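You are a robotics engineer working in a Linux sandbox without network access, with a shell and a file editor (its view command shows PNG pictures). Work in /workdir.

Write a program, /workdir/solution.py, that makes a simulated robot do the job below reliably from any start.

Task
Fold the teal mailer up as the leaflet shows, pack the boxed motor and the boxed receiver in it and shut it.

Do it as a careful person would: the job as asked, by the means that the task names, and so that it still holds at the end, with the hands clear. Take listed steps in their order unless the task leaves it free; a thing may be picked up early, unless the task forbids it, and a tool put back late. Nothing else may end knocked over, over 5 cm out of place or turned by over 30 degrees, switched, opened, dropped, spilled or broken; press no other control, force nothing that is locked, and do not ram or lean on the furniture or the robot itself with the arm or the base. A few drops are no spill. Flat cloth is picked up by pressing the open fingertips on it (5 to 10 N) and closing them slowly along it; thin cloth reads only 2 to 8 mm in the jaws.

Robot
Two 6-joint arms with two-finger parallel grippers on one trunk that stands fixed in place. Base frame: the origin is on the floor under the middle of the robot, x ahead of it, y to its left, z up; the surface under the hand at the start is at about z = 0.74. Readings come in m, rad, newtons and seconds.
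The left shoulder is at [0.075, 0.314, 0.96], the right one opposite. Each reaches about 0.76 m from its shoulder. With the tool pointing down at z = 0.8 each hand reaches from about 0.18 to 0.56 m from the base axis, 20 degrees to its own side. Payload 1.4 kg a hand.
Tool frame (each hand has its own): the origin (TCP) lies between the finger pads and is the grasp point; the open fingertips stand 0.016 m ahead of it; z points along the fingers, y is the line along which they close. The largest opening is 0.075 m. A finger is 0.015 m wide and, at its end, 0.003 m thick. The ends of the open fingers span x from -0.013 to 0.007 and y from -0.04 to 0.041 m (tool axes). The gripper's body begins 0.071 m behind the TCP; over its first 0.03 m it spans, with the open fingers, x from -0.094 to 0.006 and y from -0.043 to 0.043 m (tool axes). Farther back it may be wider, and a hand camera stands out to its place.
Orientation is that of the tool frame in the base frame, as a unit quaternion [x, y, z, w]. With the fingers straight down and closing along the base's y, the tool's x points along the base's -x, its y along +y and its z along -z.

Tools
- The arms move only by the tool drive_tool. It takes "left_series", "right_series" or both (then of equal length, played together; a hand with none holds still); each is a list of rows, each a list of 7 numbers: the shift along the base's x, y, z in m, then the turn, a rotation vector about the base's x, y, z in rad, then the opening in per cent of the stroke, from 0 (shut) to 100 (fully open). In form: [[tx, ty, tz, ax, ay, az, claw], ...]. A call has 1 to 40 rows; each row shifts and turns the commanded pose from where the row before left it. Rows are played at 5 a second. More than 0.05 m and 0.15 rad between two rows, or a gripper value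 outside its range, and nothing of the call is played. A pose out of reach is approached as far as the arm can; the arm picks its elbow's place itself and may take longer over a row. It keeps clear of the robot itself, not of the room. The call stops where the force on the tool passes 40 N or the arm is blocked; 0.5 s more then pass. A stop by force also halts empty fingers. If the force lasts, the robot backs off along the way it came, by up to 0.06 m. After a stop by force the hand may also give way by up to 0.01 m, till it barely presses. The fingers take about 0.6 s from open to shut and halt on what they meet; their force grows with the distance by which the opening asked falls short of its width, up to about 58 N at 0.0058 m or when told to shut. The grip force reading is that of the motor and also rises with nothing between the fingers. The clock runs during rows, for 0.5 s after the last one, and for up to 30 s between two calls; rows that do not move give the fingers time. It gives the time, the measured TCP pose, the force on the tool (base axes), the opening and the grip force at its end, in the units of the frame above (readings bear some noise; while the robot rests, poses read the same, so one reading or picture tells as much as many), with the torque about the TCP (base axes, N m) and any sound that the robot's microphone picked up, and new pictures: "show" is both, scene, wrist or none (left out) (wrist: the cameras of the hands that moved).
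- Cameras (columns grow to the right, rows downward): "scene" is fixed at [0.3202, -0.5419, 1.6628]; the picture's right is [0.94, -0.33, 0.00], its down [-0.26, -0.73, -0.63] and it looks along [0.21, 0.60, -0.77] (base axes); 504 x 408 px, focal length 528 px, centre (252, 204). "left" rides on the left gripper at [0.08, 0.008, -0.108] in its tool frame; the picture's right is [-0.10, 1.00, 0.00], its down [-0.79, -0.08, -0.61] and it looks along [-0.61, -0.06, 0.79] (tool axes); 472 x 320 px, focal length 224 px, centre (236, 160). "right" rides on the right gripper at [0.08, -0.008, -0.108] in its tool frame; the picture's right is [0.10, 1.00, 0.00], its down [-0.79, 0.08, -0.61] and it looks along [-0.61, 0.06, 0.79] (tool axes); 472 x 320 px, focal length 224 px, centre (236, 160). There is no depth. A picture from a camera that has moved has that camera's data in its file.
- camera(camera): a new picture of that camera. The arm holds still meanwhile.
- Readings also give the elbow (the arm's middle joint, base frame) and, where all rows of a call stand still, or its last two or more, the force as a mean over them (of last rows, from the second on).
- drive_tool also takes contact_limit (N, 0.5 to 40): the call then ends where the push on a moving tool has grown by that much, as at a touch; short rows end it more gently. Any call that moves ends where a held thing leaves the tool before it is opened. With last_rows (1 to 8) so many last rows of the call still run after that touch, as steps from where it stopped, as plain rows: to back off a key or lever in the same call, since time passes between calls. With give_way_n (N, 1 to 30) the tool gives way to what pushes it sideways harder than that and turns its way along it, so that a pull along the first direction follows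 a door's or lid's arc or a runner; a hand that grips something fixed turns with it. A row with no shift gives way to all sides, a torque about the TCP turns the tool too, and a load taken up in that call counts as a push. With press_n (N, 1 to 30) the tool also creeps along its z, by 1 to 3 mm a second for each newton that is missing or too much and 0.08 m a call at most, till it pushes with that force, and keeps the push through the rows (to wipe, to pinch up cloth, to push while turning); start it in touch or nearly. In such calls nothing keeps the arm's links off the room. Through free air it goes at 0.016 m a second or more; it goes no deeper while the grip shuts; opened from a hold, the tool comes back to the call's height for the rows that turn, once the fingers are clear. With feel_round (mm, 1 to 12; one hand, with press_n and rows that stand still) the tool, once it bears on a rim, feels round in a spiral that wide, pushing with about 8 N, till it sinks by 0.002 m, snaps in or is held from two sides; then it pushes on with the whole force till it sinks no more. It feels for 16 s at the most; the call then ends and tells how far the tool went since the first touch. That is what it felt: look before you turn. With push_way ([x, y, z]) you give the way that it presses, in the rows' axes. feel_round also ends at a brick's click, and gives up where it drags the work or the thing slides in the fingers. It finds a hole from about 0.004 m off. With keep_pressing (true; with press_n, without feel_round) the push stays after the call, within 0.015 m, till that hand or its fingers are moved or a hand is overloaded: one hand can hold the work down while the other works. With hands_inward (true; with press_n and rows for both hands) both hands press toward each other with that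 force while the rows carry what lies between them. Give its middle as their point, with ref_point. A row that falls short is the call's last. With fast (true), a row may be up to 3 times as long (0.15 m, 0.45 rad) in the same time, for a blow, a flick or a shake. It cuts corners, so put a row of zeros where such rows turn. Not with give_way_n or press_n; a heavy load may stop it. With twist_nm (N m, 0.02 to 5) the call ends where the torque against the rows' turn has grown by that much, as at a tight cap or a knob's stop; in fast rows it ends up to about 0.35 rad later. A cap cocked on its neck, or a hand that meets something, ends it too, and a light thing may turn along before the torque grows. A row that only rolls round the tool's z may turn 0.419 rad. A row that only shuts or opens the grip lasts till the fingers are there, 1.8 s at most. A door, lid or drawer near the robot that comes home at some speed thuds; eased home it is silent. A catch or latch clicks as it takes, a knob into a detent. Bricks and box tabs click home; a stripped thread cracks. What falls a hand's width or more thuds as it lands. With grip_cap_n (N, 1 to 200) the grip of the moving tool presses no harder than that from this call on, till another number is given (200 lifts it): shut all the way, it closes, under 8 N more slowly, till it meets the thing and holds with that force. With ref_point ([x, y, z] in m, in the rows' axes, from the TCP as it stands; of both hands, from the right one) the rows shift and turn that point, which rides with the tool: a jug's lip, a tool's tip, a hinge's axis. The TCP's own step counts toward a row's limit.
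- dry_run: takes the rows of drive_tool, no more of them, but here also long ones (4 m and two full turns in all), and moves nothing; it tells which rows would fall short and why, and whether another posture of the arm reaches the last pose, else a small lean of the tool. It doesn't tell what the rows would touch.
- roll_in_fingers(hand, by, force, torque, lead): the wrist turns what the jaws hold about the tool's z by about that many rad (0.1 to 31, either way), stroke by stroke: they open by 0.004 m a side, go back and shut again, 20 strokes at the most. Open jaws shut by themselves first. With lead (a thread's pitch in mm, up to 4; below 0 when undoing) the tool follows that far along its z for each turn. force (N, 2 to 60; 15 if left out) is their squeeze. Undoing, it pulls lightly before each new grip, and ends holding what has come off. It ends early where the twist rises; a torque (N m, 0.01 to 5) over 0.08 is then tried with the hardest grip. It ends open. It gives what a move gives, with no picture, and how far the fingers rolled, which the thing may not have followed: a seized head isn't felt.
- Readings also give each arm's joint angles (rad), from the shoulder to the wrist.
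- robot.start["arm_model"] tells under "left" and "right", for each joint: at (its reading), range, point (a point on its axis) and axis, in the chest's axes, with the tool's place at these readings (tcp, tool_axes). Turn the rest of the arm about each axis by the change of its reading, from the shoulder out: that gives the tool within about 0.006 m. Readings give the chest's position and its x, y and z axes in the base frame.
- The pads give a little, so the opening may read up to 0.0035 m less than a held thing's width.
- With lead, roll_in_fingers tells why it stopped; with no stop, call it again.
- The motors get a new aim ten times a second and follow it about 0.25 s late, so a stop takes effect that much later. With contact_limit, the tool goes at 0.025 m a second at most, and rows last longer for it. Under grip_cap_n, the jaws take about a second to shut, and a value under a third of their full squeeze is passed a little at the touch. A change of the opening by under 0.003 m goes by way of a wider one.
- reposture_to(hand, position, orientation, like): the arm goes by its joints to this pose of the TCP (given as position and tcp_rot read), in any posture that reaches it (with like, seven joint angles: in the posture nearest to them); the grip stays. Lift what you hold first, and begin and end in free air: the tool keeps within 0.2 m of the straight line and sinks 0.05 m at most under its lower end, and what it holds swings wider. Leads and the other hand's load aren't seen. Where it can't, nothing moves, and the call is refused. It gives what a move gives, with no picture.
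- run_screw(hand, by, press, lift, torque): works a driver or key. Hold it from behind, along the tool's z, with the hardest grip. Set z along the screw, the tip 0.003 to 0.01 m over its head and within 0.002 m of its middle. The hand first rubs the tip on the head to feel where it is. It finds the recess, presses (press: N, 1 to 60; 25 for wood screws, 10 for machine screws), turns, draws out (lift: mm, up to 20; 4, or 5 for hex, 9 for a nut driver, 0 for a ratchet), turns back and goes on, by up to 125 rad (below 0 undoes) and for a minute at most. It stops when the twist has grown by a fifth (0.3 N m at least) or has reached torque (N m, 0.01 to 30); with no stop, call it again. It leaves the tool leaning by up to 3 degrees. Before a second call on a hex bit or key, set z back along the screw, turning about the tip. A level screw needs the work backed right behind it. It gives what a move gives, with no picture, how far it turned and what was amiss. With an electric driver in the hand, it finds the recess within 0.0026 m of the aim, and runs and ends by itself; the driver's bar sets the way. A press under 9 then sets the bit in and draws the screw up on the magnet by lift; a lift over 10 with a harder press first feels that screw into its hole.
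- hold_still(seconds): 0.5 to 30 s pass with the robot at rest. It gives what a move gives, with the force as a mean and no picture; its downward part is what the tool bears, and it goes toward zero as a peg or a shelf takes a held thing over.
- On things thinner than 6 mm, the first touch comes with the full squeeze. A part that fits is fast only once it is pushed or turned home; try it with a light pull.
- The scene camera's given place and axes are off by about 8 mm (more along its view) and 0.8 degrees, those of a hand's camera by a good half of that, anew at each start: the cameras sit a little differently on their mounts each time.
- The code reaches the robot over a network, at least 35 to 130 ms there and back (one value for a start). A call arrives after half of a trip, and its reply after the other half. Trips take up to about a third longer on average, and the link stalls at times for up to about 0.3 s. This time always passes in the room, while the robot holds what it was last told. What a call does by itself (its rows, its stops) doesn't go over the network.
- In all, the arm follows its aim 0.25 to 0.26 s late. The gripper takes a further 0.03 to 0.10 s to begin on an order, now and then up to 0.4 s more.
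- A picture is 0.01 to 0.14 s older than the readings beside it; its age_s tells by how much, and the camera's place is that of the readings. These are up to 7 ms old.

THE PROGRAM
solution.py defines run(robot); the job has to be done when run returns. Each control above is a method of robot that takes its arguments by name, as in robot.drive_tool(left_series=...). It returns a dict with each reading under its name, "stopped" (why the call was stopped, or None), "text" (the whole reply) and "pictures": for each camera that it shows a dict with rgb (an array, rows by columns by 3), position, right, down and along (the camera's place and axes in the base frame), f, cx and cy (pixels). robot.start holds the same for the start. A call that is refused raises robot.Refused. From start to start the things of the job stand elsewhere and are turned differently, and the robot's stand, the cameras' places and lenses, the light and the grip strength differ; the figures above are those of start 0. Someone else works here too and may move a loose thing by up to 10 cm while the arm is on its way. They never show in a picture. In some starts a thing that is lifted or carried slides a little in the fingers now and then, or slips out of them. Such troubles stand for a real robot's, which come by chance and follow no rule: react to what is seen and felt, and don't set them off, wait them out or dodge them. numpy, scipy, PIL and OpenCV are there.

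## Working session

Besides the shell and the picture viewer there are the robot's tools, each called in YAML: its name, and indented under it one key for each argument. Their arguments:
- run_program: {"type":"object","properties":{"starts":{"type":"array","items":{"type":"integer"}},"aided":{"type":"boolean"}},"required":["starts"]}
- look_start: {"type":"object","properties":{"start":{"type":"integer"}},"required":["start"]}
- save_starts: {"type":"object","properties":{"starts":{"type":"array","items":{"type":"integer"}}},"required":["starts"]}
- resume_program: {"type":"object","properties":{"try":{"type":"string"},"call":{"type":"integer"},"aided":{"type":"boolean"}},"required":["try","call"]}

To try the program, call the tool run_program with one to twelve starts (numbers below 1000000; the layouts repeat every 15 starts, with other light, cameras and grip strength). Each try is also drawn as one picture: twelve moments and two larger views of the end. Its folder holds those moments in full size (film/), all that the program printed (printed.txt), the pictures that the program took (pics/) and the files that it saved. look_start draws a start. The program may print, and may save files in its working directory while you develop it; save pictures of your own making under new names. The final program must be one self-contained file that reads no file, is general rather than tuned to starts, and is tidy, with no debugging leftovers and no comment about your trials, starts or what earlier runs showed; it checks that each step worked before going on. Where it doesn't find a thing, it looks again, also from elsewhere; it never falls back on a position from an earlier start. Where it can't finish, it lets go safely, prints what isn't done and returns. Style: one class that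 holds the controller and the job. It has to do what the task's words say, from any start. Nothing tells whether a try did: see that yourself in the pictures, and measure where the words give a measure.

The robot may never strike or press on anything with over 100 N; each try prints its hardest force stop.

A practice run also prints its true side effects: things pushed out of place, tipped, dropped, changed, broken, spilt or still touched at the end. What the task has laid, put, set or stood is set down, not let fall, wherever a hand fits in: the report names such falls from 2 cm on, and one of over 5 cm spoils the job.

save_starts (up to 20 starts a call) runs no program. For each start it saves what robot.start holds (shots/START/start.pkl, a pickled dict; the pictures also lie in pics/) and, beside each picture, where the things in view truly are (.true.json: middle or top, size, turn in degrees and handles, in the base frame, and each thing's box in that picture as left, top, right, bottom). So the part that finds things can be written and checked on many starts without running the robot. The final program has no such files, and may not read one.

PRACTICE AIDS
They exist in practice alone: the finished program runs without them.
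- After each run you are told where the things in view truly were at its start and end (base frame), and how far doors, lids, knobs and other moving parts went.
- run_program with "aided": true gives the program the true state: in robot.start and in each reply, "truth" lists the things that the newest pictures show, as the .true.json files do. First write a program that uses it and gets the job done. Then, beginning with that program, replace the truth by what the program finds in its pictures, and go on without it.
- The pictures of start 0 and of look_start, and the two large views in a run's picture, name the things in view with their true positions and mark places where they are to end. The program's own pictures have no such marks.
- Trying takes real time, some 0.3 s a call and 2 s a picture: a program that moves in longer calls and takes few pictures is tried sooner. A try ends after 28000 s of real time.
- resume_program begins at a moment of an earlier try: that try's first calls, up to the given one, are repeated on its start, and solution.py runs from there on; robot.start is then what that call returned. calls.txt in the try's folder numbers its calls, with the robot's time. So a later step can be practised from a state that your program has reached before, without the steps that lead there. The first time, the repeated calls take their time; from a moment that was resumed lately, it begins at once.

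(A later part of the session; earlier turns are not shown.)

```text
start 108: the program ran to its end; ended at 985 s after 506 calls; force stops 0; side effects: none; picture: runs/119_start108/film.png
truly, at the start (base frame, m): teal mailer middle [0.452, -0.034, 0.741], turned -96.0 degrees; boxed motor middle [0.39, 0.242, 0.75], turned 45.0 degrees; teal mailer inside top [0.456, -0.034, 0.743], turned -96.0 degrees; boxed receiver middle [0.404, -0.3, 0.748], turned 23.0 degrees; teal mailer left front ear middle [0.39, 0.072, 0.741], turned to -0.0 degrees (shut 90.0, open 0.0); teal mailer right front ear middle [0.371, -0.125, 0.741], turned to -0.0 degrees (shut 90.0, open 0.0); teal mailer left wall top middle [0.466, 0.11, 0.741], turned to -0.0 degrees (shut 90.0, open 0.0); teal mailer left outer wall middle [0.462, 0.078, 0.741], turned to -0.0 degrees (shut 90.0, open 0.0); teal mailer front wall middle [0.379, -0.026, 0.741], turned to 0.0 degrees (shut 90.0, open 0.0); teal mailer left inner wall middle [0.469, 0.14, 0.741], turned to -0.0 degrees (shut 90.0, open 0.0); teal mailer right wall top middle [0.437, -0.177, 0.741], turned to -0.0 degrees (shut 90.0, open 0.0); teal mailer right outer wall middle [0.441, -0.145, 0.741], turned to -0.0 degrees (shut 90.0, open 0.0); teal mailer right inner wall middle [0.434, -0.208, 0.741], turned to -0.0 degrees (shut 90.0, open 0.0); teal mailer left back ear middle [0.532, 0.058, 0.741], turned to 0.0 degrees (shut 90.0, open 0.0); teal mailer right back ear middle [0.513, -0.139, 0.741], turned to 0.0 degrees (shut 90.0, open 0.0); teal mailer back wall middle [0.524, -0.041, 0.741], turned to -0.0 degrees (shut 90.0, open 0.0)
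truly, at the end (base frame, m): teal mailer right wall top middle [0.422, -0.085, 0.799], turned to 87.0 degrees (shut 90.0, open 0.0); teal mailer left wall top middle [0.4, 0.074, 0.799], turned to 87.0 degrees (shut 90.0, open 0.0); teal mailer right outer wall middle [0.422, -0.088, 0.77], turned to 89.5 degrees (shut 90.0, open 0.0); teal mailer right lid wing middle [0.424, -0.075, 0.776], turned to 93.1 degrees (shut 90.0, open 0.0); teal mailer right inner wall middle [0.421, -0.081, 0.771], turned to 92.2 degrees (shut 90.0, open 0.0); teal mailer left lid wing middle [0.405, 0.067, 0.776], turned to 88.9 degrees (shut 90.0, open 0.0); teal mailer left outer wall middle [0.399, 0.078, 0.77], turned to 89.5 degrees (shut 90.0, open 0.0); teal mailer left inner wall middle [0.4, 0.07, 0.771], turned to 92.2 degrees (shut 90.0, open 0.0); teal mailer lid middle [0.413, -0.005, 0.796], turned to 93.5 degrees (shut 90.0, open 0.0); teal mailer back wall middle [0.455, 0.001, 0.77], turned to 89.2 degrees (shut 90.0, open 0.0); teal mailer front wall middle [0.367, -0.011, 0.77], turned to 91.3 degrees (shut 90.0, open 0.0); yellow push-on propeller middle [0.498, 0.408, 0.748], turned -39.0 degrees; leaflet middle [0.787, -0.122, 0.873], turned -95.0 degrees; pink drone battery middle [0.37, 0.42, 0.753], turned -93.0 degrees; red thumb nut middle [0.366, -0.503, 0.747], turned -90.0 degrees; stubby aerial middle [0.368, 0.51, 0.761], turned -90.0 degrees
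truly, parts that move: teal mailer left front ear turns from 90 (shut) to 0 (open) degrees: -0 at the start, -7.1 to 156.4 on the way, 89.4 at the end; teal mailer right front ear turns from 90 (shut) to 0 (open) degrees: -0 at the start, -7.1 to 161.5 on the way, 89.4 at the end; teal mailer left wall top turns from 90 (shut) to 0 (open) degrees: -0 at the start, -0 to 89.5 on the way, 87 at the end; teal mailer left outer wall turns from 90 (shut) to 0 (open) degrees: -0 at the start, -0 to 91.1 on the way, 89.5 at the end; teal mailer front wall turns from 90 (shut) to 0 (open) degrees: 0 at the start, 0 to 138.2 on the way, 91.3 at the end; teal mailer left inner wall turns from 90 (shut) to 0 (open) degrees: -0 at the start, -0 to 111.9 on the way, 92.2 at the end; teal mailer right wall top turns from 90 (shut) to 0 (open) degrees: -0 at the start, -0 to 91.1 on the way, 87 at the end; teal mailer right outer wall turns from 90 (shut) to 0 (open) degrees: -0 at the start, -0.1 to 90.4 on the way, 89.5 at the end
The mailer is folded, packed and shut.

start 110: the program ran to its end; ended at 982 s after 512 calls; force stops 0; side effects: none; picture: runs/119_start110/film.png
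truly, at the start (base frame, m): teal mailer middle [0.387, 0.044, 0.741], turned -79.0 degrees; boxed motor middle [0.518, 0.308, 0.75], turned -123.0 degrees; teal mailer inside top [0.391, 0.045, 0.743], turned -79.0 degrees; boxed receiver middle [0.304, -0.157, 0.748], turned 91.0 degrees; pink drone battery middle [0.32, 0.57, 0.753], turned -93.0 degrees; stubby aerial middle [0.318, 0.66, 0.761], turned -90.0 degrees; purple thumb nut middle [0.318, 0.713, 0.748], turned -90.0 degrees; yellow push-on propeller middle [0.448, 0.558, 0.748], turned -39.0 degrees; red push-on propeller middle [0.448, 0.683, 0.748], turned -70.0 degrees; teal mailer right front ear middle [0.336, -0.067, 0.741], turned to -0.0 degrees (shut 90.0, open 0.0); teal mailer front wall middle [0.316, 0.03, 0.741], turned to 0.0 degrees (shut 90.0, open 0.0); teal mailer right outer wall middle [0.408, -0.066, 0.741], turned to -0.0 degrees (shut 90.0, open 0.0); teal mailer right wall top middle [0.414, -0.097, 0.741], turned to -0.0 degrees (shut 90.0, open 0.0); teal mailer right inner wall middle [0.42, -0.128, 0.741], turned to -0.0 degrees (shut 90.0, open 0.0); yellow push-on propeller middle [0.574, 0.562, 0.748], turned -8.0 degrees; teal mailer left front ear middle [0.298, 0.128, 0.741], turned to -0.0 degrees (shut 90.0, open 0.0)
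truly, at the end (base frame, m): teal mailer right wall top middle [0.383, -0.079, 0.799], turned to 86.2 degrees (shut 90.0, open 0.0); teal mailer left wall top middle [0.371, 0.081, 0.799], turned to 86.9 degrees (shut 90.0, open 0.0); teal mailer right outer wall middle [0.384, -0.082, 0.77], turned to 89.5 degrees (shut 90.0, open 0.0); teal mailer right inner wall middle [0.383, -0.075, 0.771], turned to 93.1 degrees (shut 90.0, open 0.0); teal mailer left lid wing middle [0.376, 0.074, 0.776], turned to 89.6 degrees (shut 90.0, open 0.0); teal mailer left outer wall middle [0.371, 0.085, 0.77], turned to 89.5 degrees (shut 90.0, open 0.0); teal mailer left inner wall middle [0.372, 0.078, 0.771], turned to 92.4 degrees (shut 90.0, open 0.0); teal mailer lid middle [0.38, 0.002, 0.797], turned to 93.4 degrees (shut 90.0, open 0.0); teal mailer back wall middle [0.422, 0.005, 0.77], turned to 89.2 degrees (shut 90.0, open 0.0); teal mailer front wall middle [0.334, -0.002, 0.77], turned to 91.3 degrees (shut 90.0, open 0.0); guard post middle [0.39, -0.365, 0.784], turned -90.0 degrees; red thumb nut middle [0.316, -0.353, 0.747], turned -90.0 degrees; leaflet middle [0.753, 0.196, 0.873], turned -73.0 degrees; red thumb nut middle [0.316, -0.405, 0.747], turned -90.0 degrees; brass spacer block middle [0.316, -0.485, 0.746], turned -87.0 degrees; yellow push-on propeller middle [0.448, 0.558, 0.748], turned -39.0 degrees
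truly, parts that move: teal mailer right front ear turns from 90 (shut) to 0 (open) degrees: -0 at the start, -6.1 to 160 on the way, 89.4 at the end; teal mailer front wall turns from 90 (shut) to 0 (open) degrees: 0 at the start, 0 to 137.7 on the way, 91.3 at the end; teal mailer right outer wall turns from 90 (shut) to 0 (open) degrees: -0 at the start, -0.1 to 90.5 on the way, 89.5 at the end; teal mailer right wall top turns from 90 (shut) to 0 (open) degrees: -0 at the start, -0 to 91.4 on the way, 86.2 at the end; teal mailer right inner wall turns from 90 (shut) to 0 (open) degrees: -0 at the start, -0 to 108.9 on the way, 93.1 at the end; teal mailer left front ear turns from 90 (shut) to 0 (open) degrees: -0 at the start, -6.1 to 159.8 on the way, 89.4 at the end; teal mailer left inner wall turns from 90 (shut) to 0 (open) degrees: -0 at the start, -0 to 108.2 on the way, 92.4 at the end; teal mailer left wall top turns from 90 (shut) to 0 (open) degrees: -0 at the start, -0 to 89.9 on the way, 86.9 at the end
The mailer is folded, packed and shut.

start 113: the program ran to its end; ended at 1038 s after 550 calls; force stops 0; side effects: none; picture: runs/119_start113/film.png
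truly, at the start (base frame, m): teal mailer middle [0.392, 0.039, 0.741], turned 8.0 degrees; boxed motor middle [0.281, 0.302, 0.75], turned -62.0 degrees; teal mailer inside top [0.392, 0.043, 0.743], turned 8.0 degrees; boxed receiver middle [0.402, -0.234, 0.748], turned -151.0 degrees; teal mailer left front ear middle [0.304, -0.045, 0.741], turned to -0.0 degrees (shut 90.0, open 0.0); teal mailer front wall middle [0.402, -0.033, 0.741], turned to 0.0 degrees (shut 90.0, open 0.0); teal mailer left lid wing middle [0.281, 0.169, 0.741], turned to 0.0 degrees (shut 90.0, open 0.0); teal mailer left back ear middle [0.284, 0.096, 0.741], turned to 0.0 degrees (shut 90.0, open 0.0); teal mailer left outer wall middle [0.281, 0.023, 0.741], turned to -0.0 degrees (shut 90.0, open 0.0); teal mailer left wall top middle [0.25, 0.019, 0.741], turned to -0.0 degrees (shut 90.0, open 0.0); teal mailer lid middle [0.372, 0.182, 0.741], turned to -0.0 degrees (shut 90.0, open 0.0); teal mailer back wall middle [0.382, 0.112, 0.741], turned to -0.0 degrees (shut 90.0, open 0.0); teal mailer left inner wall middle [0.219, 0.015, 0.741], turned to -0.0 degrees (shut 90.0, open 0.0); teal mailer tuck flap middle [0.363, 0.249, 0.741], turned to -0.0 degrees (shut 90.0, open 0.0); teal mailer right lid wing middle [0.464, 0.195, 0.741], turned to 0.0 degrees (shut 90.0, open 0.0); teal mailer right front ear middle [0.5, -0.018, 0.741], turned to -0.0 degrees (shut 90.0, open 0.0)
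truly, at the end (base frame, m): teal mailer right wall top middle [0.413, -0.089, 0.799], turned to 88.7 degrees (shut 90.0, open 0.0); teal mailer left wall top middle [0.411, 0.072, 0.799], turned to 89.6 degrees (shut 90.0, open 0.0); teal mailer left lid wing middle [0.415, 0.064, 0.776], turned to 88.9 degrees (shut 90.0, open 0.0); teal mailer right lid wing middle [0.416, -0.081, 0.776], turned to 90.3 degrees (shut 90.0, open 0.0); teal mailer left outer wall middle [0.411, 0.075, 0.77], turned to 89.5 degrees (shut 90.0, open 0.0); teal mailer right outer wall middle [0.413, -0.092, 0.77], turned to 89.5 degrees (shut 90.0, open 0.0); teal mailer left inner wall middle [0.411, 0.068, 0.771], turned to 89.6 degrees (shut 90.0, open 0.0); teal mailer right inner wall middle [0.413, -0.085, 0.771], turned to 90.6 degrees (shut 90.0, open 0.0); teal mailer lid middle [0.414, -0.009, 0.796], turned to 93.4 degrees (shut 90.0, open 0.0); teal mailer back wall middle [0.456, -0.008, 0.77], turned to 89.2 degrees (shut 90.0, open 0.0); teal mailer front wall middle [0.368, -0.009, 0.77], turned to 91.3 degrees (shut 90.0, open 0.0); leaflet middle [0.746, -0.054, 0.873], turned -85.0 degrees; guard post middle [0.34, -0.415, 0.784], turned -90.0 degrees; guard ring middle [0.484, -0.467, 0.748], turned 0.0 degrees; guard post middle [0.34, -0.46, 0.784], turned -90.0 degrees; red thumb nut middle [0.266, -0.403, 0.747], turned -90.0 degrees
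truly, parts that move: teal mailer left front ear turns from 90 (shut) to 0 (open) degrees: -0 at the start, -9.7 to 158.8 on the way, 89.4 at the end; teal mailer front wall turns from 90 (shut) to 0 (open) degrees: 0 at the start, 0 to 139.4 on the way, 91.3 at the end; teal mailer left lid wing turns from 90 (shut) to 0 (open) degrees: 0 at the start, 0 to 148.6 on the way, 88.9 at the end; teal mailer left back ear turns from 90 (shut) to 0 (open) degrees: 0 at the start, 0 to 148.2 on the way, 89.3 at the end; teal mailer left outer wall turns from 90 (shut) to 0 (open) degrees: -0 at the start, -0 to 90.9 on the way, 89.5 at the end; teal mailer left wall top turns from 90 (shut) to 0 (open) degrees: -0 at the start, -0 to 92 on the way, 89.6 at the end; teal mailer lid turns from 90 (shut) to 0 (open) degrees: -0 at the start, -43 to 102.4 on the way, 93.4 at the end; teal mailer back wall turns from 90 (shut) to 0 (open) degrees: -0 at the start, -0 to 98.9 on the way, 89.2 at the end
The mailer is folded, packed and shut.

start 115: the program ran to its end; ended at 992 s after 495 calls; force stops 0; side effects: none; picture: runs/119_start115/film.png
truly, at the start (base frame, m): teal mailer middle [0.391, 0.067, 0.741], turned -76.0 degrees; boxed motor middle [0.548, 0.307, 0.75], turned 119.0 degrees; teal mailer inside top [0.395, 0.068, 0.743], turned -76.0 degrees; boxed receiver middle [0.587, -0.097, 0.748], turned 71.0 degrees; stubby aerial middle [0.368, 0.61, 0.761], turned -90.0 degrees; pink drone battery middle [0.37, 0.52, 0.753], turned -93.0 degrees; purple thumb nut middle [0.368, 0.663, 0.748], turned -90.0 degrees; teal mailer right front ear middle [0.345, -0.046, 0.741], turned to -0.0 degrees (shut 90.0, open 0.0); yellow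 push-on propeller middle [0.498, 0.508, 0.748], turned -39.0 degrees; red push-on propeller middle [0.498, 0.633, 0.748], turned -70.0 degrees; teal mailer front wall middle [0.32, 0.05, 0.741], turned to 0.0 degrees (shut 90.0, open 0.0); teal mailer right outer wall middle [0.418, -0.041, 0.741], turned to -0.0 degrees (shut 90.0, open 0.0); teal mailer right wall top middle [0.425, -0.072, 0.741], turned to -0.0 degrees (shut 90.0, open 0.0); teal mailer right inner wall middle [0.433, -0.102, 0.741], turned to -0.0 degrees (shut 90.0, open 0.0); top plate middle [0.368, 0.825, 0.746], turned -88.0 degrees; teal mailer left front ear middle [0.298, 0.147, 0.741], turned to -0.0 degrees (shut 90.0, open 0.0)
truly, at the end (base frame, m): teal mailer right wall top middle [0.41, -0.078, 0.799], turned to 86.1 degrees (shut 90.0, open 0.0); teal mailer left wall top middle [0.39, 0.081, 0.799], turned to 86.9 degrees (shut 90.0, open 0.0); teal mailer right lid wing middle [0.411, -0.07, 0.779], turned to 88.8 degrees (shut 90.0, open 0.0); teal mailer right outer wall middle [0.41, -0.081, 0.77], turned to 89.5 degrees (shut 90.0, open 0.0); teal mailer right inner wall middle [0.409, -0.074, 0.771], turned to 93.1 degrees (shut 90.0, open 0.0); teal mailer left lid wing middle [0.393, 0.074, 0.779], turned to 88.8 degrees (shut 90.0, open 0.0); teal mailer left outer wall middle [0.389, 0.084, 0.77], turned to 89.5 degrees (shut 90.0, open 0.0); teal mailer lid middle [0.402, 0.002, 0.799], turned to 89.9 degrees (shut 90.0, open 0.0); teal mailer back wall middle [0.444, 0.007, 0.77], turned to 89.0 degrees (shut 90.0, open 0.0); teal mailer tuck flap middle [0.359, -0.004, 0.775], turned to 89.7 degrees (shut 90.0, open 0.0); teal mailer front wall middle [0.356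, -0.004, 0.77], turned to 91.3 degrees (shut 90.0, open 0.0); red thumb nut middle [0.366, -0.403, 0.747], turned -90.0 degrees; leaflet middle [0.774, -0.061, 0.873], turned -101.0 degrees; red thumb nut middle [0.366, -0.455, 0.747], turned -90.0 degrees; pink drone battery middle [0.37, 0.52, 0.753], turned -93.0 degrees; brass spacer block middle [0.366, -0.535, 0.746], turned -87.0 degrees
truly, parts that move: teal mailer right front ear turns from 90 (shut) to 0 (open) degrees: -0 at the start, -6.3 to 156.7 on the way, 89.4 at the end; teal mailer front wall turns from 90 (shut) to 0 (open) degrees: 0 at the start, 0 to 137.8 on the way, 91.3 at the end; teal mailer right outer wall turns from 90 (shut) to 0 (open) degrees: -0 at the start, -0.1 to 90.4 on the way, 89.5 at the end; teal mailer right wall top turns from 90 (shut) to 0 (open) degrees: -0 at the start, -0 to 90.5 on the way, 86.1 at the end; teal mailer right inner wall turns from 90 (shut) to 0 (open) degrees: -0 at the start, -0 to 111.8 on the way, 93.1 at the end; teal mailer left front ear turns from 90 (shut) to 0 (open) degrees: -0 at the start, -6.3 to 158 on the way, 89.3 at the end; teal mailer left wall top turns from 90 (shut) to 0 (open) degrees: -0 at the start, -0 to 88.3 on the way, 86.9 at the end; teal mailer left inner wall turns from 90 (shut) to 0 (open) degrees: -0 at the start, -0 to 112.3 on the way, 92.3 at the end
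The mailer is folded, packed and shut.

start 118: the program ran to its end; ended at 1163 s after 615 calls; force stops 0; side effects: none; picture: runs/119_start118/film.png
truly, at the start (base frame, m): teal mailer middle [0.468, -0.016, 0.741], turned 103.0 degrees; boxed motor middle [0.307, 0.187, 0.75], turned -104.0 degrees; teal mailer inside top [0.464, -0.017, 0.743], turned 103.0 degrees; boxed receiver middle [0.389, -0.21, 0.748], turned -70.0 degrees; teal mailer left lid wing middle [0.348, -0.138, 0.741], turned to 0.0 degrees (shut 90.0, open 0.0); teal mailer right lid wing middle [0.307, 0.042, 0.741], turned to 0.0 degrees (shut 90.0, open 0.0); teal mailer right back ear middle [0.376, 0.065, 0.741], turned to 0.0 degrees (shut 90.0, open 0.0); teal mailer left back ear middle [0.421, -0.128, 0.741], turned to 0.0 degrees (shut 90.0, open 0.0); teal mailer right wall top middle [0.436, 0.124, 0.741], turned to -0.0 degrees (shut 90.0, open 0.0); teal mailer lid middle [0.327, -0.048, 0.741], turned to -0.0 degrees (shut 90.0, open 0.0); teal mailer right outer wall middle [0.443, 0.093, 0.741], turned to -0.0 degrees (shut 90.0, open 0.0); teal mailer right inner wall middle [0.429, 0.154, 0.741], turned to -0.0 degrees (shut 90.0, open 0.0); teal mailer left outer wall middle [0.493, -0.125, 0.741], turned to -0.0 degrees (shut 90.0, open 0.0); teal mailer back wall middle [0.397, -0.032, 0.741], turned to -0.0 degrees (shut 90.0, open 0.0); teal mailer left wall top middle [0.5, -0.156, 0.741], turned to -0.0 degrees (shut 90.0, open 0.0); teal mailer tuck flap middle [0.261, -0.063, 0.741], turned to -0.0 degrees (shut 90.0, open 0.0)
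truly, at the end (base frame, m): teal mailer right wall top middle [0.406, -0.077, 0.799], turned to 88.2 degrees (shut 90.0, open 0.0); teal mailer left wall top middle [0.388, 0.082, 0.799], turned to 88.3 degrees (shut 90.0, open 0.0); teal mailer right lid wing middle [0.408, -0.069, 0.776], turned to 88.9 degrees (shut 90.0, open 0.0); teal mailer right outer wall middle [0.406, -0.081, 0.77], turned to 89.5 degrees (shut 90.0, open 0.0); teal mailer right inner wall middle [0.405, -0.073, 0.771], turned to 91.1 degrees (shut 90.0, open 0.0); teal mailer left lid wing middle [0.393, 0.074, 0.776], turned to 91.4 degrees (shut 90.0, open 0.0); teal mailer left outer wall middle [0.388, 0.086, 0.77], turned to 89.5 degrees (shut 90.0, open 0.0); teal mailer left inner wall middle [0.388, 0.078, 0.771], turned to 90.9 degrees (shut 90.0, open 0.0); teal mailer lid middle [0.399, 0.003, 0.796], turned to 93.4 degrees (shut 90.0, open 0.0); teal mailer back wall middle [0.441, 0.007, 0.77], turned to 89.2 degrees (shut 90.0, open 0.0); teal mailer front wall middle [0.353, -0.002, 0.77], turned to 91.3 degrees (shut 90.0, open 0.0); leaflet middle [0.72, -0.029, 0.873], turned -96.0 degrees; yellow push-on propeller middle [0.398, 0.408, 0.748], turned -39.0 degrees; pink drone battery middle [0.27, 0.42, 0.753], turned -93.0 degrees; guard post middle [0.34, -0.515, 0.784], turned -90.0 degrees; red push-on propeller middle [0.398, 0.533, 0.748], turned -70.0 degrees
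truly, parts that move: teal mailer left lid wing turns from 90 (shut) to 0 (open) degrees: 0 at the start, 0 to 153.6 on the way, 91.4 at the end; teal mailer right lid wing turns from 90 (shut) to 0 (open) degrees: 0 at the start, 0 to 148.8 on the way, 88.9 at the end; teal mailer right back ear turns from 90 (shut) to 0 (open) degrees: 0 at the start, -0.1 to 144.7 on the way, 89.3 at the end; teal mailer left back ear turns from 90 (shut) to 0 (open) degrees: 0 at the start, 0 to 155.4 on the way, 89.3 at the end; teal mailer right wall top turns from 90 (shut) to 0 (open) degrees: -0 at the start, -0 to 92 on the way, 88.2 at the end; teal mailer lid turns from 90 (shut) to 0 (open) degrees: -0 at the start, -39.8 to 103 on the way, 93.4 at the end; teal mailer right outer wall turns from 90 (shut) to 0 (open) degrees: -0 at the start, -0 to 90.5 on the way, 89.5 at the end; teal mailer right inner wall turns from 90 (shut) to 0 (open) degrees: -0 at the start, -0 to 110.2 on the way, 91.1 at the end
The mailer is folded, packed and shut.

start 122: the program ran to its end; ended at 1009 s after 514 calls; force stops 0; side effects: none; picture: runs/119_start122/film.png
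truly, at the start (base frame, m): teal mailer middle [0.474, 0.051, 0.741], turned -51.0 degrees; boxed motor middle [0.395, 0.311, 0.75], turned 159.0 degrees; teal mailer inside top [0.477, 0.054, 0.743], turned -51.0 degrees; boxed receiver middle [0.536, -0.211, 0.748], turned 97.0 degrees; teal mailer left front ear middle [0.356, 0.083, 0.741], turned to -0.0 degrees (shut 90.0, open 0.0); teal mailer left inner wall middle [0.364, 0.187, 0.741], turned to -0.0 degrees (shut 90.0, open 0.0); teal mailer left wall top middle [0.384, 0.163, 0.741], turned to -0.0 degrees (shut 90.0, open 0.0); red thumb nut middle [0.416, -0.405, 0.747], turned -90.0 degrees; brass spacer block middle [0.416, -0.485, 0.746], turned -87.0 degrees; teal mailer left outer wall middle [0.404, 0.138, 0.741], turned to -0.0 degrees (shut 90.0, open 0.0); red thumb nut middle [0.416, -0.353, 0.747], turned -90.0 degrees; guard post middle [0.49, -0.455, 0.784], turned -90.0 degrees; guard post middle [0.49, -0.41, 0.784], turned -90.0 degrees; guard post middle [0.49, -0.365, 0.784], turned -90.0 degrees; teal mailer left back ear middle [0.467, 0.173, 0.741], turned to 0.0 degrees (shut 90.0, open 0.0); teal mailer front wall middle [0.418, 0.005, 0.741], turned to 0.0 degrees (shut 90.0, open 0.0)
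truly, at the end (base frame, m): teal mailer right wall top middle [0.4, -0.079, 0.799], turned to 85.0 degrees (shut 90.0, open 0.0); teal mailer left wall top middle [0.373, 0.079, 0.799], turned to 85.1 degrees (shut 90.0, open 0.0); teal mailer right outer wall middle [0.401, -0.082, 0.77], turned to 89.5 degrees (shut 90.0, open 0.0); teal mailer right lid wing middle [0.402, -0.069, 0.777], turned to 92.1 degrees (shut 90.0, open 0.0); teal mailer right inner wall middle [0.4, -0.075, 0.771], turned to 94.2 degrees (shut 90.0, open 0.0); teal mailer left lid wing middle [0.378, 0.072, 0.777], turned to 88.9 degrees (shut 90.0, open 0.0); teal mailer left outer wall middle [0.373, 0.083, 0.77], turned to 89.5 degrees (shut 90.0, open 0.0); teal mailer left inner wall middle [0.374, 0.076, 0.771], turned to 94.1 degrees (shut 90.0, open 0.0); teal mailer lid middle [0.389, 0.001, 0.797], turned to 92.4 degrees (shut 90.0, open 0.0); teal mailer back wall middle [0.431, 0.008, 0.77], turned to 89.1 degrees (shut 90.0, open 0.0); teal mailer front wall middle [0.344, -0.007, 0.77], turned to 91.3 degrees (shut 90.0, open 0.0); red thumb nut middle [0.416, -0.353, 0.747], turned -90.0 degrees; red thumb nut middle [0.416, -0.405, 0.747], turned -90.0 degrees; brass spacer block middle [0.416, -0.485, 0.746], turned -87.0 degrees
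truly, parts that move: teal mailer left front ear turns from 90 (shut) to 0 (open) degrees: -0 at the start, -7.2 to 159.4 on the way, 89.3 at the end; teal mailer left inner wall turns from 90 (shut) to 0 (open) degrees: -0 at the start, -0 to 112 on the way, 94.1 at the end; teal mailer left wall top turns from 90 (shut) to 0 (open) degrees: -0 at the start, -0 to 88.1 on the way, 85.1 at the end; teal mailer left outer wall turns from 90 (shut) to 0 (open) degrees: -0 at the start, -0 to 92.1 on the way, 89.5 at the end; teal mailer left back ear turns from 90 (shut) to 0 (open) degrees: 0 at the start, 0 to 151.6 on the way, 89.3 at the end; teal mailer front wall turns from 90 (shut) to 0 (open) degrees: 0 at the start, 0 to 138.2 on the way, 91.3 at the end; teal mailer right front ear turns from 90 (shut) to 0 (open) degrees: -0 at the start, -7.2 to 156.7 on the way, 89.3 at the end; teal mailer left lid wing turns from 90 (shut) to 0 (open) degrees: 0 at the start, 0 to 149.2 on the way, 88.9 at the end
The mailer is folded, packed and shut.

start 131: the program ran to its end; ended at 1034 s after 512 calls; force stops 0; side effects: none; picture: runs/119_start131/film.png
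truly, at the start (base frame, m): teal mailer middle [0.485, -0.05, 0.741], turned -88.0 degrees; boxed motor middle [0.521, 0.229, 0.75], turned -107.0 degrees; teal mailer inside top [0.489, -0.05, 0.743], turned -88.0 degrees; boxed receiver middle [0.601, -0.247, 0.748], turned -136.0 degrees; red thumb nut middle [0.416, -0.555, 0.747], turned -90.0 degrees; red thumb nut middle [0.416, -0.503, 0.747], turned -90.0 degrees; brass spacer block middle [0.416, -0.635, 0.746], turned -87.0 degrees; guard post middle [0.49, -0.56, 0.784], turned -90.0 degrees; guard post middle [0.49, -0.515, 0.784], turned -90.0 degrees; guard post middle [0.49, -0.605, 0.784], turned -90.0 degrees; stubby aerial middle [0.418, 0.51, 0.761], turned -90.0 degrees; pink drone battery middle [0.42, 0.42, 0.753], turned -93.0 degrees; purple thumb nut middle [0.418, 0.563, 0.748], turned -90.0 degrees; load cell middle [0.416, -0.796, 0.753], turned -90.0 degrees; yellow push-on propeller middle [0.548, 0.408, 0.748], turned -39.0 degrees; red push-on propeller middle [0.548, 0.533, 0.748], turned -70.0 degrees
truly, at the end (base frame, m): teal mailer left wall top middle [0.382, 0.046, 0.799], turned to 86.9 degrees (shut 90.0, open 0.0); teal mailer right wall top middle [0.39, -0.114, 0.799], turned to 86.4 degrees (shut 90.0, open 0.0); teal mailer left lid wing middle [0.386, 0.038, 0.776], turned to 91.9 degrees (shut 90.0, open 0.0); teal mailer left outer wall middle [0.381, 0.05, 0.77], turned to 89.5 degrees (shut 90.0, open 0.0); teal mailer left inner wall middle [0.382, 0.043, 0.771], turned to 92.3 degrees (shut 90.0, open 0.0); teal mailer right outer wall middle [0.39, -0.117, 0.77], turned to 89.5 degrees (shut 90.0, open 0.0); teal mailer right inner wall middle [0.39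, -0.11, 0.771], turned to 92.8 degrees (shut 90.0, open 0.0); teal mailer lid middle [0.388, -0.034, 0.797], turned to 93.4 degrees (shut 90.0, open 0.0); teal mailer back wall middle [0.431, -0.031, 0.77], turned to 89.2 degrees (shut 90.0, open 0.0); teal mailer front wall middle [0.342, -0.036, 0.77], turned to 91.3 degrees (shut 90.0, open 0.0); pink drone battery middle [0.42, 0.42, 0.753], turned -93.0 degrees; guard post middle [0.49, -0.515, 0.784], turned -90.0 degrees; red thumb nut middle [0.416, -0.503, 0.747], turned -90.0 degrees; guard post middle [0.49, -0.56, 0.784], turned -90.0 degrees; yellow push-on propeller middle [0.674, 0.412, 0.748], turned -8.0 degrees; red thumb nut middle [0.416, -0.555, 0.747], turned -90.0 degrees
truly, parts that move: teal mailer right front ear turns from 90 (shut) to 0 (open) degrees: -0 at the start, -6.2 to 156.5 on the way, 89.3 at the end; teal mailer front wall turns from 90 (shut) to 0 (open) degrees: 0 at the start, 0 to 137.8 on the way, 91.3 at the end; teal mailer left front ear turns from 90 (shut) to 0 (open) degrees: -0 at the start, -6.2 to 157 on the way, 89.3 at the end; teal mailer right wall top turns from 90 (shut) to 0 (open) degrees: -0 at the start, -0 to 90.2 on the way, 86.4 at the end; teal mailer right outer wall turns from 90 (shut) to 0 (open) degrees: -0 at the start, -0.1 to 90.5 on the way, 89.5 at the end; teal mailer left inner wall turns from 90 (shut) to 0 (open) degrees: -0 at the start, -0 to 112.1 on the way, 92.3 at the end; teal mailer right inner wall turns from 90 (shut) to 0 (open) degrees: -0 at the start, -0 to 110.5 on the way, 92.8 at the end; teal mailer left wall top turns from 90 (shut) to 0 (open) degrees: -0 at the start, -0 to 88.7 on the way, 86.9 at the end
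The mailer is folded, packed and shut.
```

```bash
cd /workdir; cp -r src dev/src_119; grep -h "held" runs/119*/log.txt | awk '{print $2,$4}' | sort | uniq -c | tr '\n' ';'; echo; grep "TROUBLE\|TRY.* [1-9] margin\|FAILED" runs/119*/log.txt | grep -v "lay the blank\|lift the back wall 1" | cut -c6-150; cat /tmp/t/mg.txt | cut -c1-170; pgrep -f mg.py
```

```text
      1 back 1.70;      2 back 1.90;      4 back 2.10;      2 back 2.20;      1 back 2.30;      3 front 2.20;      4 front 2.30;      7 front 2.40;     13 front 2.50;      9 front 2.60;      5 front 2.70;      1 front 2.80;      1 front 2.90;      2 l -1.7;      1 l -2.;      1 l -3.2;      1 l -3.5;      1 l -7.5;      1 l 0.1;      1 l 19.9;      1 l 48.1;      1 l 50.8;      2 r -2.5;      1 r -2.6;      1 r -2.9;      1 r -8.9;
119_start106/log.txt:141 TRY lift the back wall 2 margin 6.3
119_start106/log.txt:379 TRY put the motor in the mailer 1 margin 36.1
119_start113/log.txt:394 TRY put the motor in the mailer 1 margin 39.3
119_start304/log.txt:170 TRY stand the front wall upright 1 margin 1.2
Lbe 90 (-1,) ('Lbe',) 16 margin [ 8. 10. 12.] alt 79 fit 96 true 92 sd 0.7 maxerr 4 116_start103/look_304.pkl
Lbe 90 (-1,) ('Lfe', 'Lbe') 8 margin [ 8. 11. 12.] alt 61 fit 93 true 90 sd 0.7 maxerr 4 115_start77/look_248.pkl
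Lfe 90 (-1,) ('Lfe',) 24 margin [1. 4. 4.] alt 85 fit 100 true 96 sd 3.6 maxerr 6 114_start47/look_210.pkl
Lfe 90 (-1,) ('Lfe', 'Lbe') 8 margin [3. 4. 4.] alt 104 fit 89 true 94 sd 5.5 maxerr 5 116_start90/look_202.pkl
Lfe 90 (-1,) ('Rfe', 'Lfe') 4 margin [3. 4. 5.] alt 103 fit 88 true 91 sd 4.4 maxerr 3 114_start46/look_207.pkl
Lfe 90 (1, -1) ('front', 'Lfe') 8 margin [4. 5. 8.] alt 77 fit 92 true 91 sd 2.4 maxerr 2 114_start49/look_225.pkl
Lo 40 (-1, 1) ('Lo',) 27 margin [29. 51. 60.] alt 56 fit 39 true 40 sd 0.7 maxerr 3 115_start81/look_214.pkl
Lo 90 (-1,) ('Lo',) 28 margin [1. 4. 6.] alt 104 fit 88 true 89 sd 0.8 maxerr 3 114_start56/look_308.pkl
Lo 90 (1, -1) ('Lo',) 28 margin [ 8. 17. 24.] alt 47 fit 91 true 89 sd 1.3 maxerr 4 115_start81/look_297.pkl
Lw 90 (-1,) ('Lw',) 31 margin [11. 14. 16.] alt -44 fit -1 true -0 sd 1.1 maxerr 3 114_start53/look_467.pkl
Lw 90 (1, -1, 0) ('front', 'back', 'lid', 'tuck') 3 margin [2. 2. 3.] alt 20 fit 92 true 91 sd 8.0 maxerr 10 115_start80/look_510.pkl
Rbe 10 (1,) ('Rbe',) 39 margin [15. 18. 23.] alt 20 fit 5 true 5 sd 0.9 maxerr 1 114_start49/look_115.pkl
Rbe 20 (1,) ('back', 'Rbe') 28 margin [14. 17. 19.] alt 36 fit 21 true 20 sd 0.9 maxerr 1 115_start88/look_235.pkl
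Rbe 90 (1,) ('Rbe',) 19 margin [ 8. 11. 12.] alt 61 fit 87 true 85 sd 0.7 maxerr 4 116_start95/look_162.pkl
Rbe 90 (1,) ('Rfe', 'Rbe') 9 margin [10. 11. 12.] alt 79 fit 95 true 92 sd 0.7 maxerr 3 114_start46/look_190.pkl
Rfe 90 (-1,) ('Rfe', 'Lfe') 4 margin [4. 4. 4.] alt 76 fit 91 true 95 sd 6.5 maxerr 8 114_start74/look_196.pkl
Rfe 90 (1,) ('Rfe',) 28 margin [-0.  2.  4.] alt 85 fit 102 true 98 sd 3.6 maxerr 10 114_start53/look_212.pkl
Rfe 90 (1,) ('Rfe', 'Rbe') 9 margin [3. 3. 3.] alt 104 fit 89 true 94 sd 7.8 maxerr 9 114_start56/look_177.pkl
Rfe 90 (1, -1) ('front', 'Rfe') 11 margin [2. 3. 3.] alt 80 fit 95 true 96 sd 4.2 maxerr 8 116_start104/look_185.pkl
Ro 40 (1, -1) ('Ro',) 24 margin [50. 65. 72.] alt 53 fit 38 true 40 sd 0.7 maxerr 2 115_start79/look_227.pkl
Ro 90 (1,) ('Ro',) 28 margin [3. 7. 9.] alt 104 fit 87 true 90 sd 1.0 maxerr 3 114_start56/look_271.pkl
Ro 90 (1, -1) ('back', 'Ro') 28 margin [11. 20. 26.] alt 101 fit 87 true 89 sd 1.3 maxerr 3 116_start103/look_402.pkl
Rw 90 (1,) ('Rw',) 53 margin [ 2.  8. 14.] alt 100 fit 84 true 101 sd 1.1 maxerr 35 114_start46/look_428.pkl
Rw 100 (1, -1, 0) ('front', 'back', 'lid', 'tuck') 3 margin [2. 2. 2.] alt 77 fit 95 true 93 sd 8.0 maxerr 3 115_start80/look_514.pkl
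back 10 (1,) ('back', 'Rbe') 28 margin [75. 88. 92.] alt 30 fit 15 true 15 sd 0.6 maxerr 0 115_start88/look_235.pkl
back 50 (1, -1) ('back', 'lid') 28 margin [142. 151. 158.] alt 35 fit 51 true 51 sd 0.8 maxerr 1 115_start82/look_138.pkl
back 80 (1, -1) ('back', 'Ro') 28 margin [131. 148. 153.] alt 67 fit 82 true nan sd 0.5 maxerr 0 115_start80/look_301.pkl
back 80 (1, -1, 0) ('front', 'back', 'lid', 'tuck') 3 margin [ 6. 12. 20.] alt 95 fit 75 true 80 sd 1.9 maxerr 19 115_start80/look_510.pkl
front 60 (1, -1) ('front',) 28 margin [56. 73. 92.] alt 71 fit 55 true 56 sd 0.5 maxerr 1 116_start90/look_149.pkl
front 80 (1, -1) ('front',) 64 margin [14. 48. 59.] alt 101 fit 82 true 82 sd 0.3 maxerr 1 115_start82/look_164.pkl
front 80 (1, -1) ('front', 'Lfe') 8 margin [36. 43. 46.] alt 96 fit 81 true nan sd 0.3 maxerr 0 114_start49/look_225.pkl
front 80 (1, -1) ('front', 'Rfe') 11 margin [34. 38. 57.] alt 103 fit 81 true nan sd 0.3 maxerr 0 114_start49/look_201.pkl
front 80 (1, -1, 0) ('front', 'back', 'lid', 'tuck') 3 margin [ 0.  4. 10.] alt 52 fit 103 true 80 sd 3.5 maxerr 24 115_start80/look_510.pkl
lid -20 (1,) ('lid',) 28 margin [51. 55. 59.] alt -5 fit -20 true -21 sd 1.0 maxerr 2 115_start84/look_276.pkl
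lid -20 (1, -1) ('lid', 'tuck') 28 margin [ 8. 10. 13.] alt -32 fit -17 true -17 sd 2.2 maxerr 7 115_start77/look_516.pkl
lid 10 (1, -1) ('back', 'lid') 28 margin [73. 77. 86.] alt -4 fit 13 true 11 sd 1.2 maxerr 2 116_start98/look_209.pkl
lid 10 (1, -1) ('lid', 'tuck') 28 margin [29. 46. 64.] alt -5 fit 9 true 3 sd 1.0 maxerr 7 116_start93/look_461.pkl
lid 80 (1, -1, 0) ('front', 'back', 'lid', 'tuck') 3 margin [ 1. 10. 24.] alt 52 fit 80 true 12 sd 2.8 maxerr 67 115_start80/look_510.pkl
lid 90 (1, -1) ('lid', 'tuck') 32 margin [ 9. 41. 50.] alt 81 fit 96 true 98 sd 0.6 maxerr 5 114_start47/look_525.pkl
lid 100 (1, -1) ('lid', 'tuck') 29 margin [-11.   6.  29.] alt 82 fit 99 true 99 sd 0.8 maxerr 8 115_start88/look_633.pkl
tuck 60 (1, -1) ('lid', 'tuck') 56 margin [4. 4. 4.] alt 46 fit 61 true 60 sd 5.7 maxerr 11 114_start46/look_483.pkl
tuck 80 (1, -1) ('lid', 'tuck') 62 margin [2. 4. 4.] alt 70 fit 85 true nan sd 8.0 maxerr 13 114_start46/look_545.pkl
tuck 90 (1, -1, 0) ('front', 'back', 'lid', 'tuck') 3 margin [5. 5. 6.] alt 69 fit 93 true -1 sd 7.3 maxerr 94 115_start80/look_510.pkl
```

```bash
cd /workdir; for s in 106 113; do sed -n '/MARK s5/,/MARK s6/p' runs/119_start$s/log.txt | cut -c1-200 | grep -v LOOK; done; sed -n '/MARK back/,/MARK s2/p' runs/119_start304/log.txt | cut -c1-160| grep "LOOK\|TRY"; grep -h "left the tool" runs/119*/log.txt | cut -c1-210
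```

```text
339 MARK s5 t=654
341 BOX motor [-1] 1.25 [485.8 290.1] 77 err [-16.2   4.1] 2 z [0.74, 0.76] 
341 pack motor {'side': -1, 'quarter': 3, 'skew': -10, 'width': 46, 'cost': np.float64(2.623218105625506)}
343 BOX motor [-1] 1.30 [484.7 287.3] 76 err [-17.3   1.3] 1 z [0.74, 0.76] 
347   l [251.6  48.1  81.6] e [ 62.3  47.1 -11.4] F [-3.  -0.2 -5.1] w22 stopped in row 8 (left hand): the held thing left the tool; the commanded pose is now the measured one
353 BOX motor none
358 BOX motor [0, 1, -1] 1.00 [482.4 288.4] 82 err [-15.6   0.4] 1 z [0.74, 0.76] 
358 TRY put the motor in the mailer 0 margin -213.8
360 BOX motor [-1] 1.25 [481.2 292.3] 83 err [-16.8   4.3] 2 z [0.74, 0.76] 
360 pack motor {'side': -1, 'quarter': 3, 'skew': -10, 'width': 46, 'cost': np.float64(2.6038547426815044)}
362 BOX motor [-1] 1.30 [480.8 291.3] -8 err [-17.2   3.3] 1 z [0.74, 0.76] 
375 BOX motor [-1] 0.94 [417.   37.5] 1 err [-13.   -3.5] -0 z [0.743, 0.763] 
379 TRY put the motor in the mailer 1 margin 36.1
381 BOX receiver [1] 1.23 [ 497.6 -287.5] 16 err [-10.4   5.5] 2 z [0.74, 0.756] 
381 pack receiver {'side': 1, 'quarter': 2, 'skew': -10, 'width': 36, 'cost': np.float64(2.1802865874053414)}
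383 BOX receiver [1] 1.23 [ 497.4 -285.5] 19 err [-10.6   7.5] 5 z [0.74, 0.756] 
396 BOX receiver [1] 0.99 [416.6 -34.2] 91 err [-14.4   5.8] 2 z [0.743, 0.759] 
400 TRY put the receiver in the mailer 0 margin 36.7
400 MARK s6 t=748
360 MARK s5 t=655
362 BOX motor [-1] 1.25 [272.7 310.5] 29 err [-8.3  8.5] 1 z [0.74, 0.76] 
362 park motor {'side': -1, 'quarter': 0, 'skew': 0, 'width': 46, 'cost': np.float64(3.482988428585223)} [272.7 310.5   0.5] [520. 290.   6.]
364 BOX motor [-1] 1.30 [272.8 309.2] 29 err [-8.2  7.2] 1 z [0.74, 0.76] 
373 TRY put the motor in the mailer 0 margin -215.9
375 BOX motor [-1] 1.20 [509.  290.5] 75 err [-18.   13.5] 1 z [0.74, 0.76] 
375 pack motor {'side': -1, 'quarter': 3, 'skew': -10, 'width': 46, 'cost': np.float64(2.6884202820414553)}
377 BOX motor [-1] 1.30 [520.2 287.4] 76 err [-6.8 10.4] 2 z [0.74, 0.76] 
390 BOX motor [-1] 0.94 [416.2  32.5] -1 err [-0.8  4.5] 1 z [0.743, 0.763] 
394 TRY put the motor in the mailer 1 margin 39.3
396 BOX receiver [1] 1.25 [ 491. -289.] 15 err [ 7. 13.] 2 z [0.74, 0.756] 
396 pack receiver {'side': 1, 'quarter': 2, 'skew': -10, 'width': 36, 'cost': np.float64(2.2027482640480844)}
398 BOX receiver [1] 1.30 [ 490.7 -285.2] 13 err [ 6.7 16.8] 0 z [0.74, 0.756] 
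411 BOX receiver [1] 1.00 [419.5 -32.1] 90 err [ 1.5 11.9] 1 z [0.743, 0.759] 
415 TRY put the receiver in the mailer 0 margin 38.3
415 MARK s6 t=738
146 LOOK [1, -1] 0.84/332 [405.3   2.1] -90.0 d [ 2.4 -0.2] front=55(55) back=49 lid=14(11) Rbe=21(20)
146 TRY raise the front wall 0 margin 19.6
158 LOOK [1, -1] 0.92/541 [404.5   1.2] -89.8 d [-0.8 -0.8] front=81 back=47 lid=13 Rbe=21(20)
158 TRY stand the front wall upright 0 margin -0.0
170 LOOK [1, -1] 0.93/553 [405.    0.9] -89.6 d [ 0.5 -0.4] front=82 back=47 lid=12 Rbe=21(20)
170 TRY stand the front wall upright 1 margin 1.2
347   l [251.6  48.1  81.6] e [ 62.3  47.1 -11.4] F [-3.  -0.2 -5.1] w22 stopped in row 8 (left hand): the held thing left the tool; the commanded pose is now the measured one
316   l [78.7 -2.  22.6] e [ 0.3 -4.  -1.4] F [ 0.4 -0.1  0.9] w21 stopped in row 10 (left hand): the held thing left the tool; the commanded pose is now the measured one GAP 33
317   r [80.8 -8.9 42. ] e [ 3.4 -2.3 -4. ] F [-0.  -0.5 -7.8] w9 stopped in row 2 (left hand): the held thing left the tool; the commanded pose is now the measured one GAP 33
317   l [78.3 -1.7 22.8] e [-0.1 -3.7 -1.2] F [ 0.5 -0.2  1. ] w22 stopped in row 2 (left hand): the held thing left the tool; the commanded pose is now the measured one GAP 33
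319   l [78.8  0.1 24.6] e [-2.3 -1.9 -4.4] F [0.3 0.1 0.8] w18 stopped in row 3 (left hand): the held thing left the tool; the commanded pose is now the measured one GAP 34
261   r [79.5 -2.6 21.8] e [ 1.1 -4.6 -2.2] F [0.  0.6 0.2] w21 stopped in row 10 (right hand): the held thing left the tool; the commanded pose is now the measured one GAP 18
295   l [80.2 -7.5 17. ] e [ 1.8 -9.5 -7. ] F [0.4 0.7 2.1] w16 stopped in row 10 (left hand): the held thing left the tool; the commanded pose is now the measured one GAP 34
413   l [ 50.8 112.5 155.7] e [2.8 0.9 1.5] F [-0.9  0.5 -1.3] w18 stopped in row 11 (left hand): the held thing left the tool; the commanded pose is now the measured one
421   l [80.4 -3.2 22.2] e [ 2.  -5.2 -1.8] F [-0.2  1.  -0.8] w16 stopped in row 10 (left hand): the held thing left the tool; the commanded pose is now the measured one GAP 31
280   r [80.9 -2.5 22.3] e [ 2.5 -4.5 -1.7] F [-0.   0.4  0.5] w22 stopped in row 10 (right hand): the held thing left the tool; the commanded pose is now the measured one GAP 19
281   l [80.5 19.9 29.1] e [ 1.8  0.1 -2.7] F [  0.2  -1.2 -14.5] w2 stopped in row 1 (right hand): the held thing left the tool; the commanded pose is now the measured one GAP 18
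281   r [80.6 -2.9 22.2] e [ 2.2 -4.9 -1.8] F [-0.   0.5  0.4] w18 stopped in row 1 (right hand): the held thing left the tool; the commanded pose is now the measured one GAP 18
315   l [79.7 -3.5 22.3] e [ 1.3 -5.5 -1.7] F [-0.1  1.1 -0.6] w21 stopped in row 10 (left hand): the held thing left the tool; the commanded pose is now the measured one GAP 31
264   r [80.4 -2.5 22. ] e [ 2.  -4.5 -2. ] F [-0.3  1.2 -0.7] w21 stopped in row 10 (right hand): the held thing left the tool; the commanded pose is now the measured one GAP 20
294   l [81.2 -1.7 22.1] e [ 2.8 -3.7 -1.9] F [-0.2  0.5  1.1] w18 stopped in row 10 (left hand): the held thing left the tool; the commanded pose is now the measured one GAP 31
```

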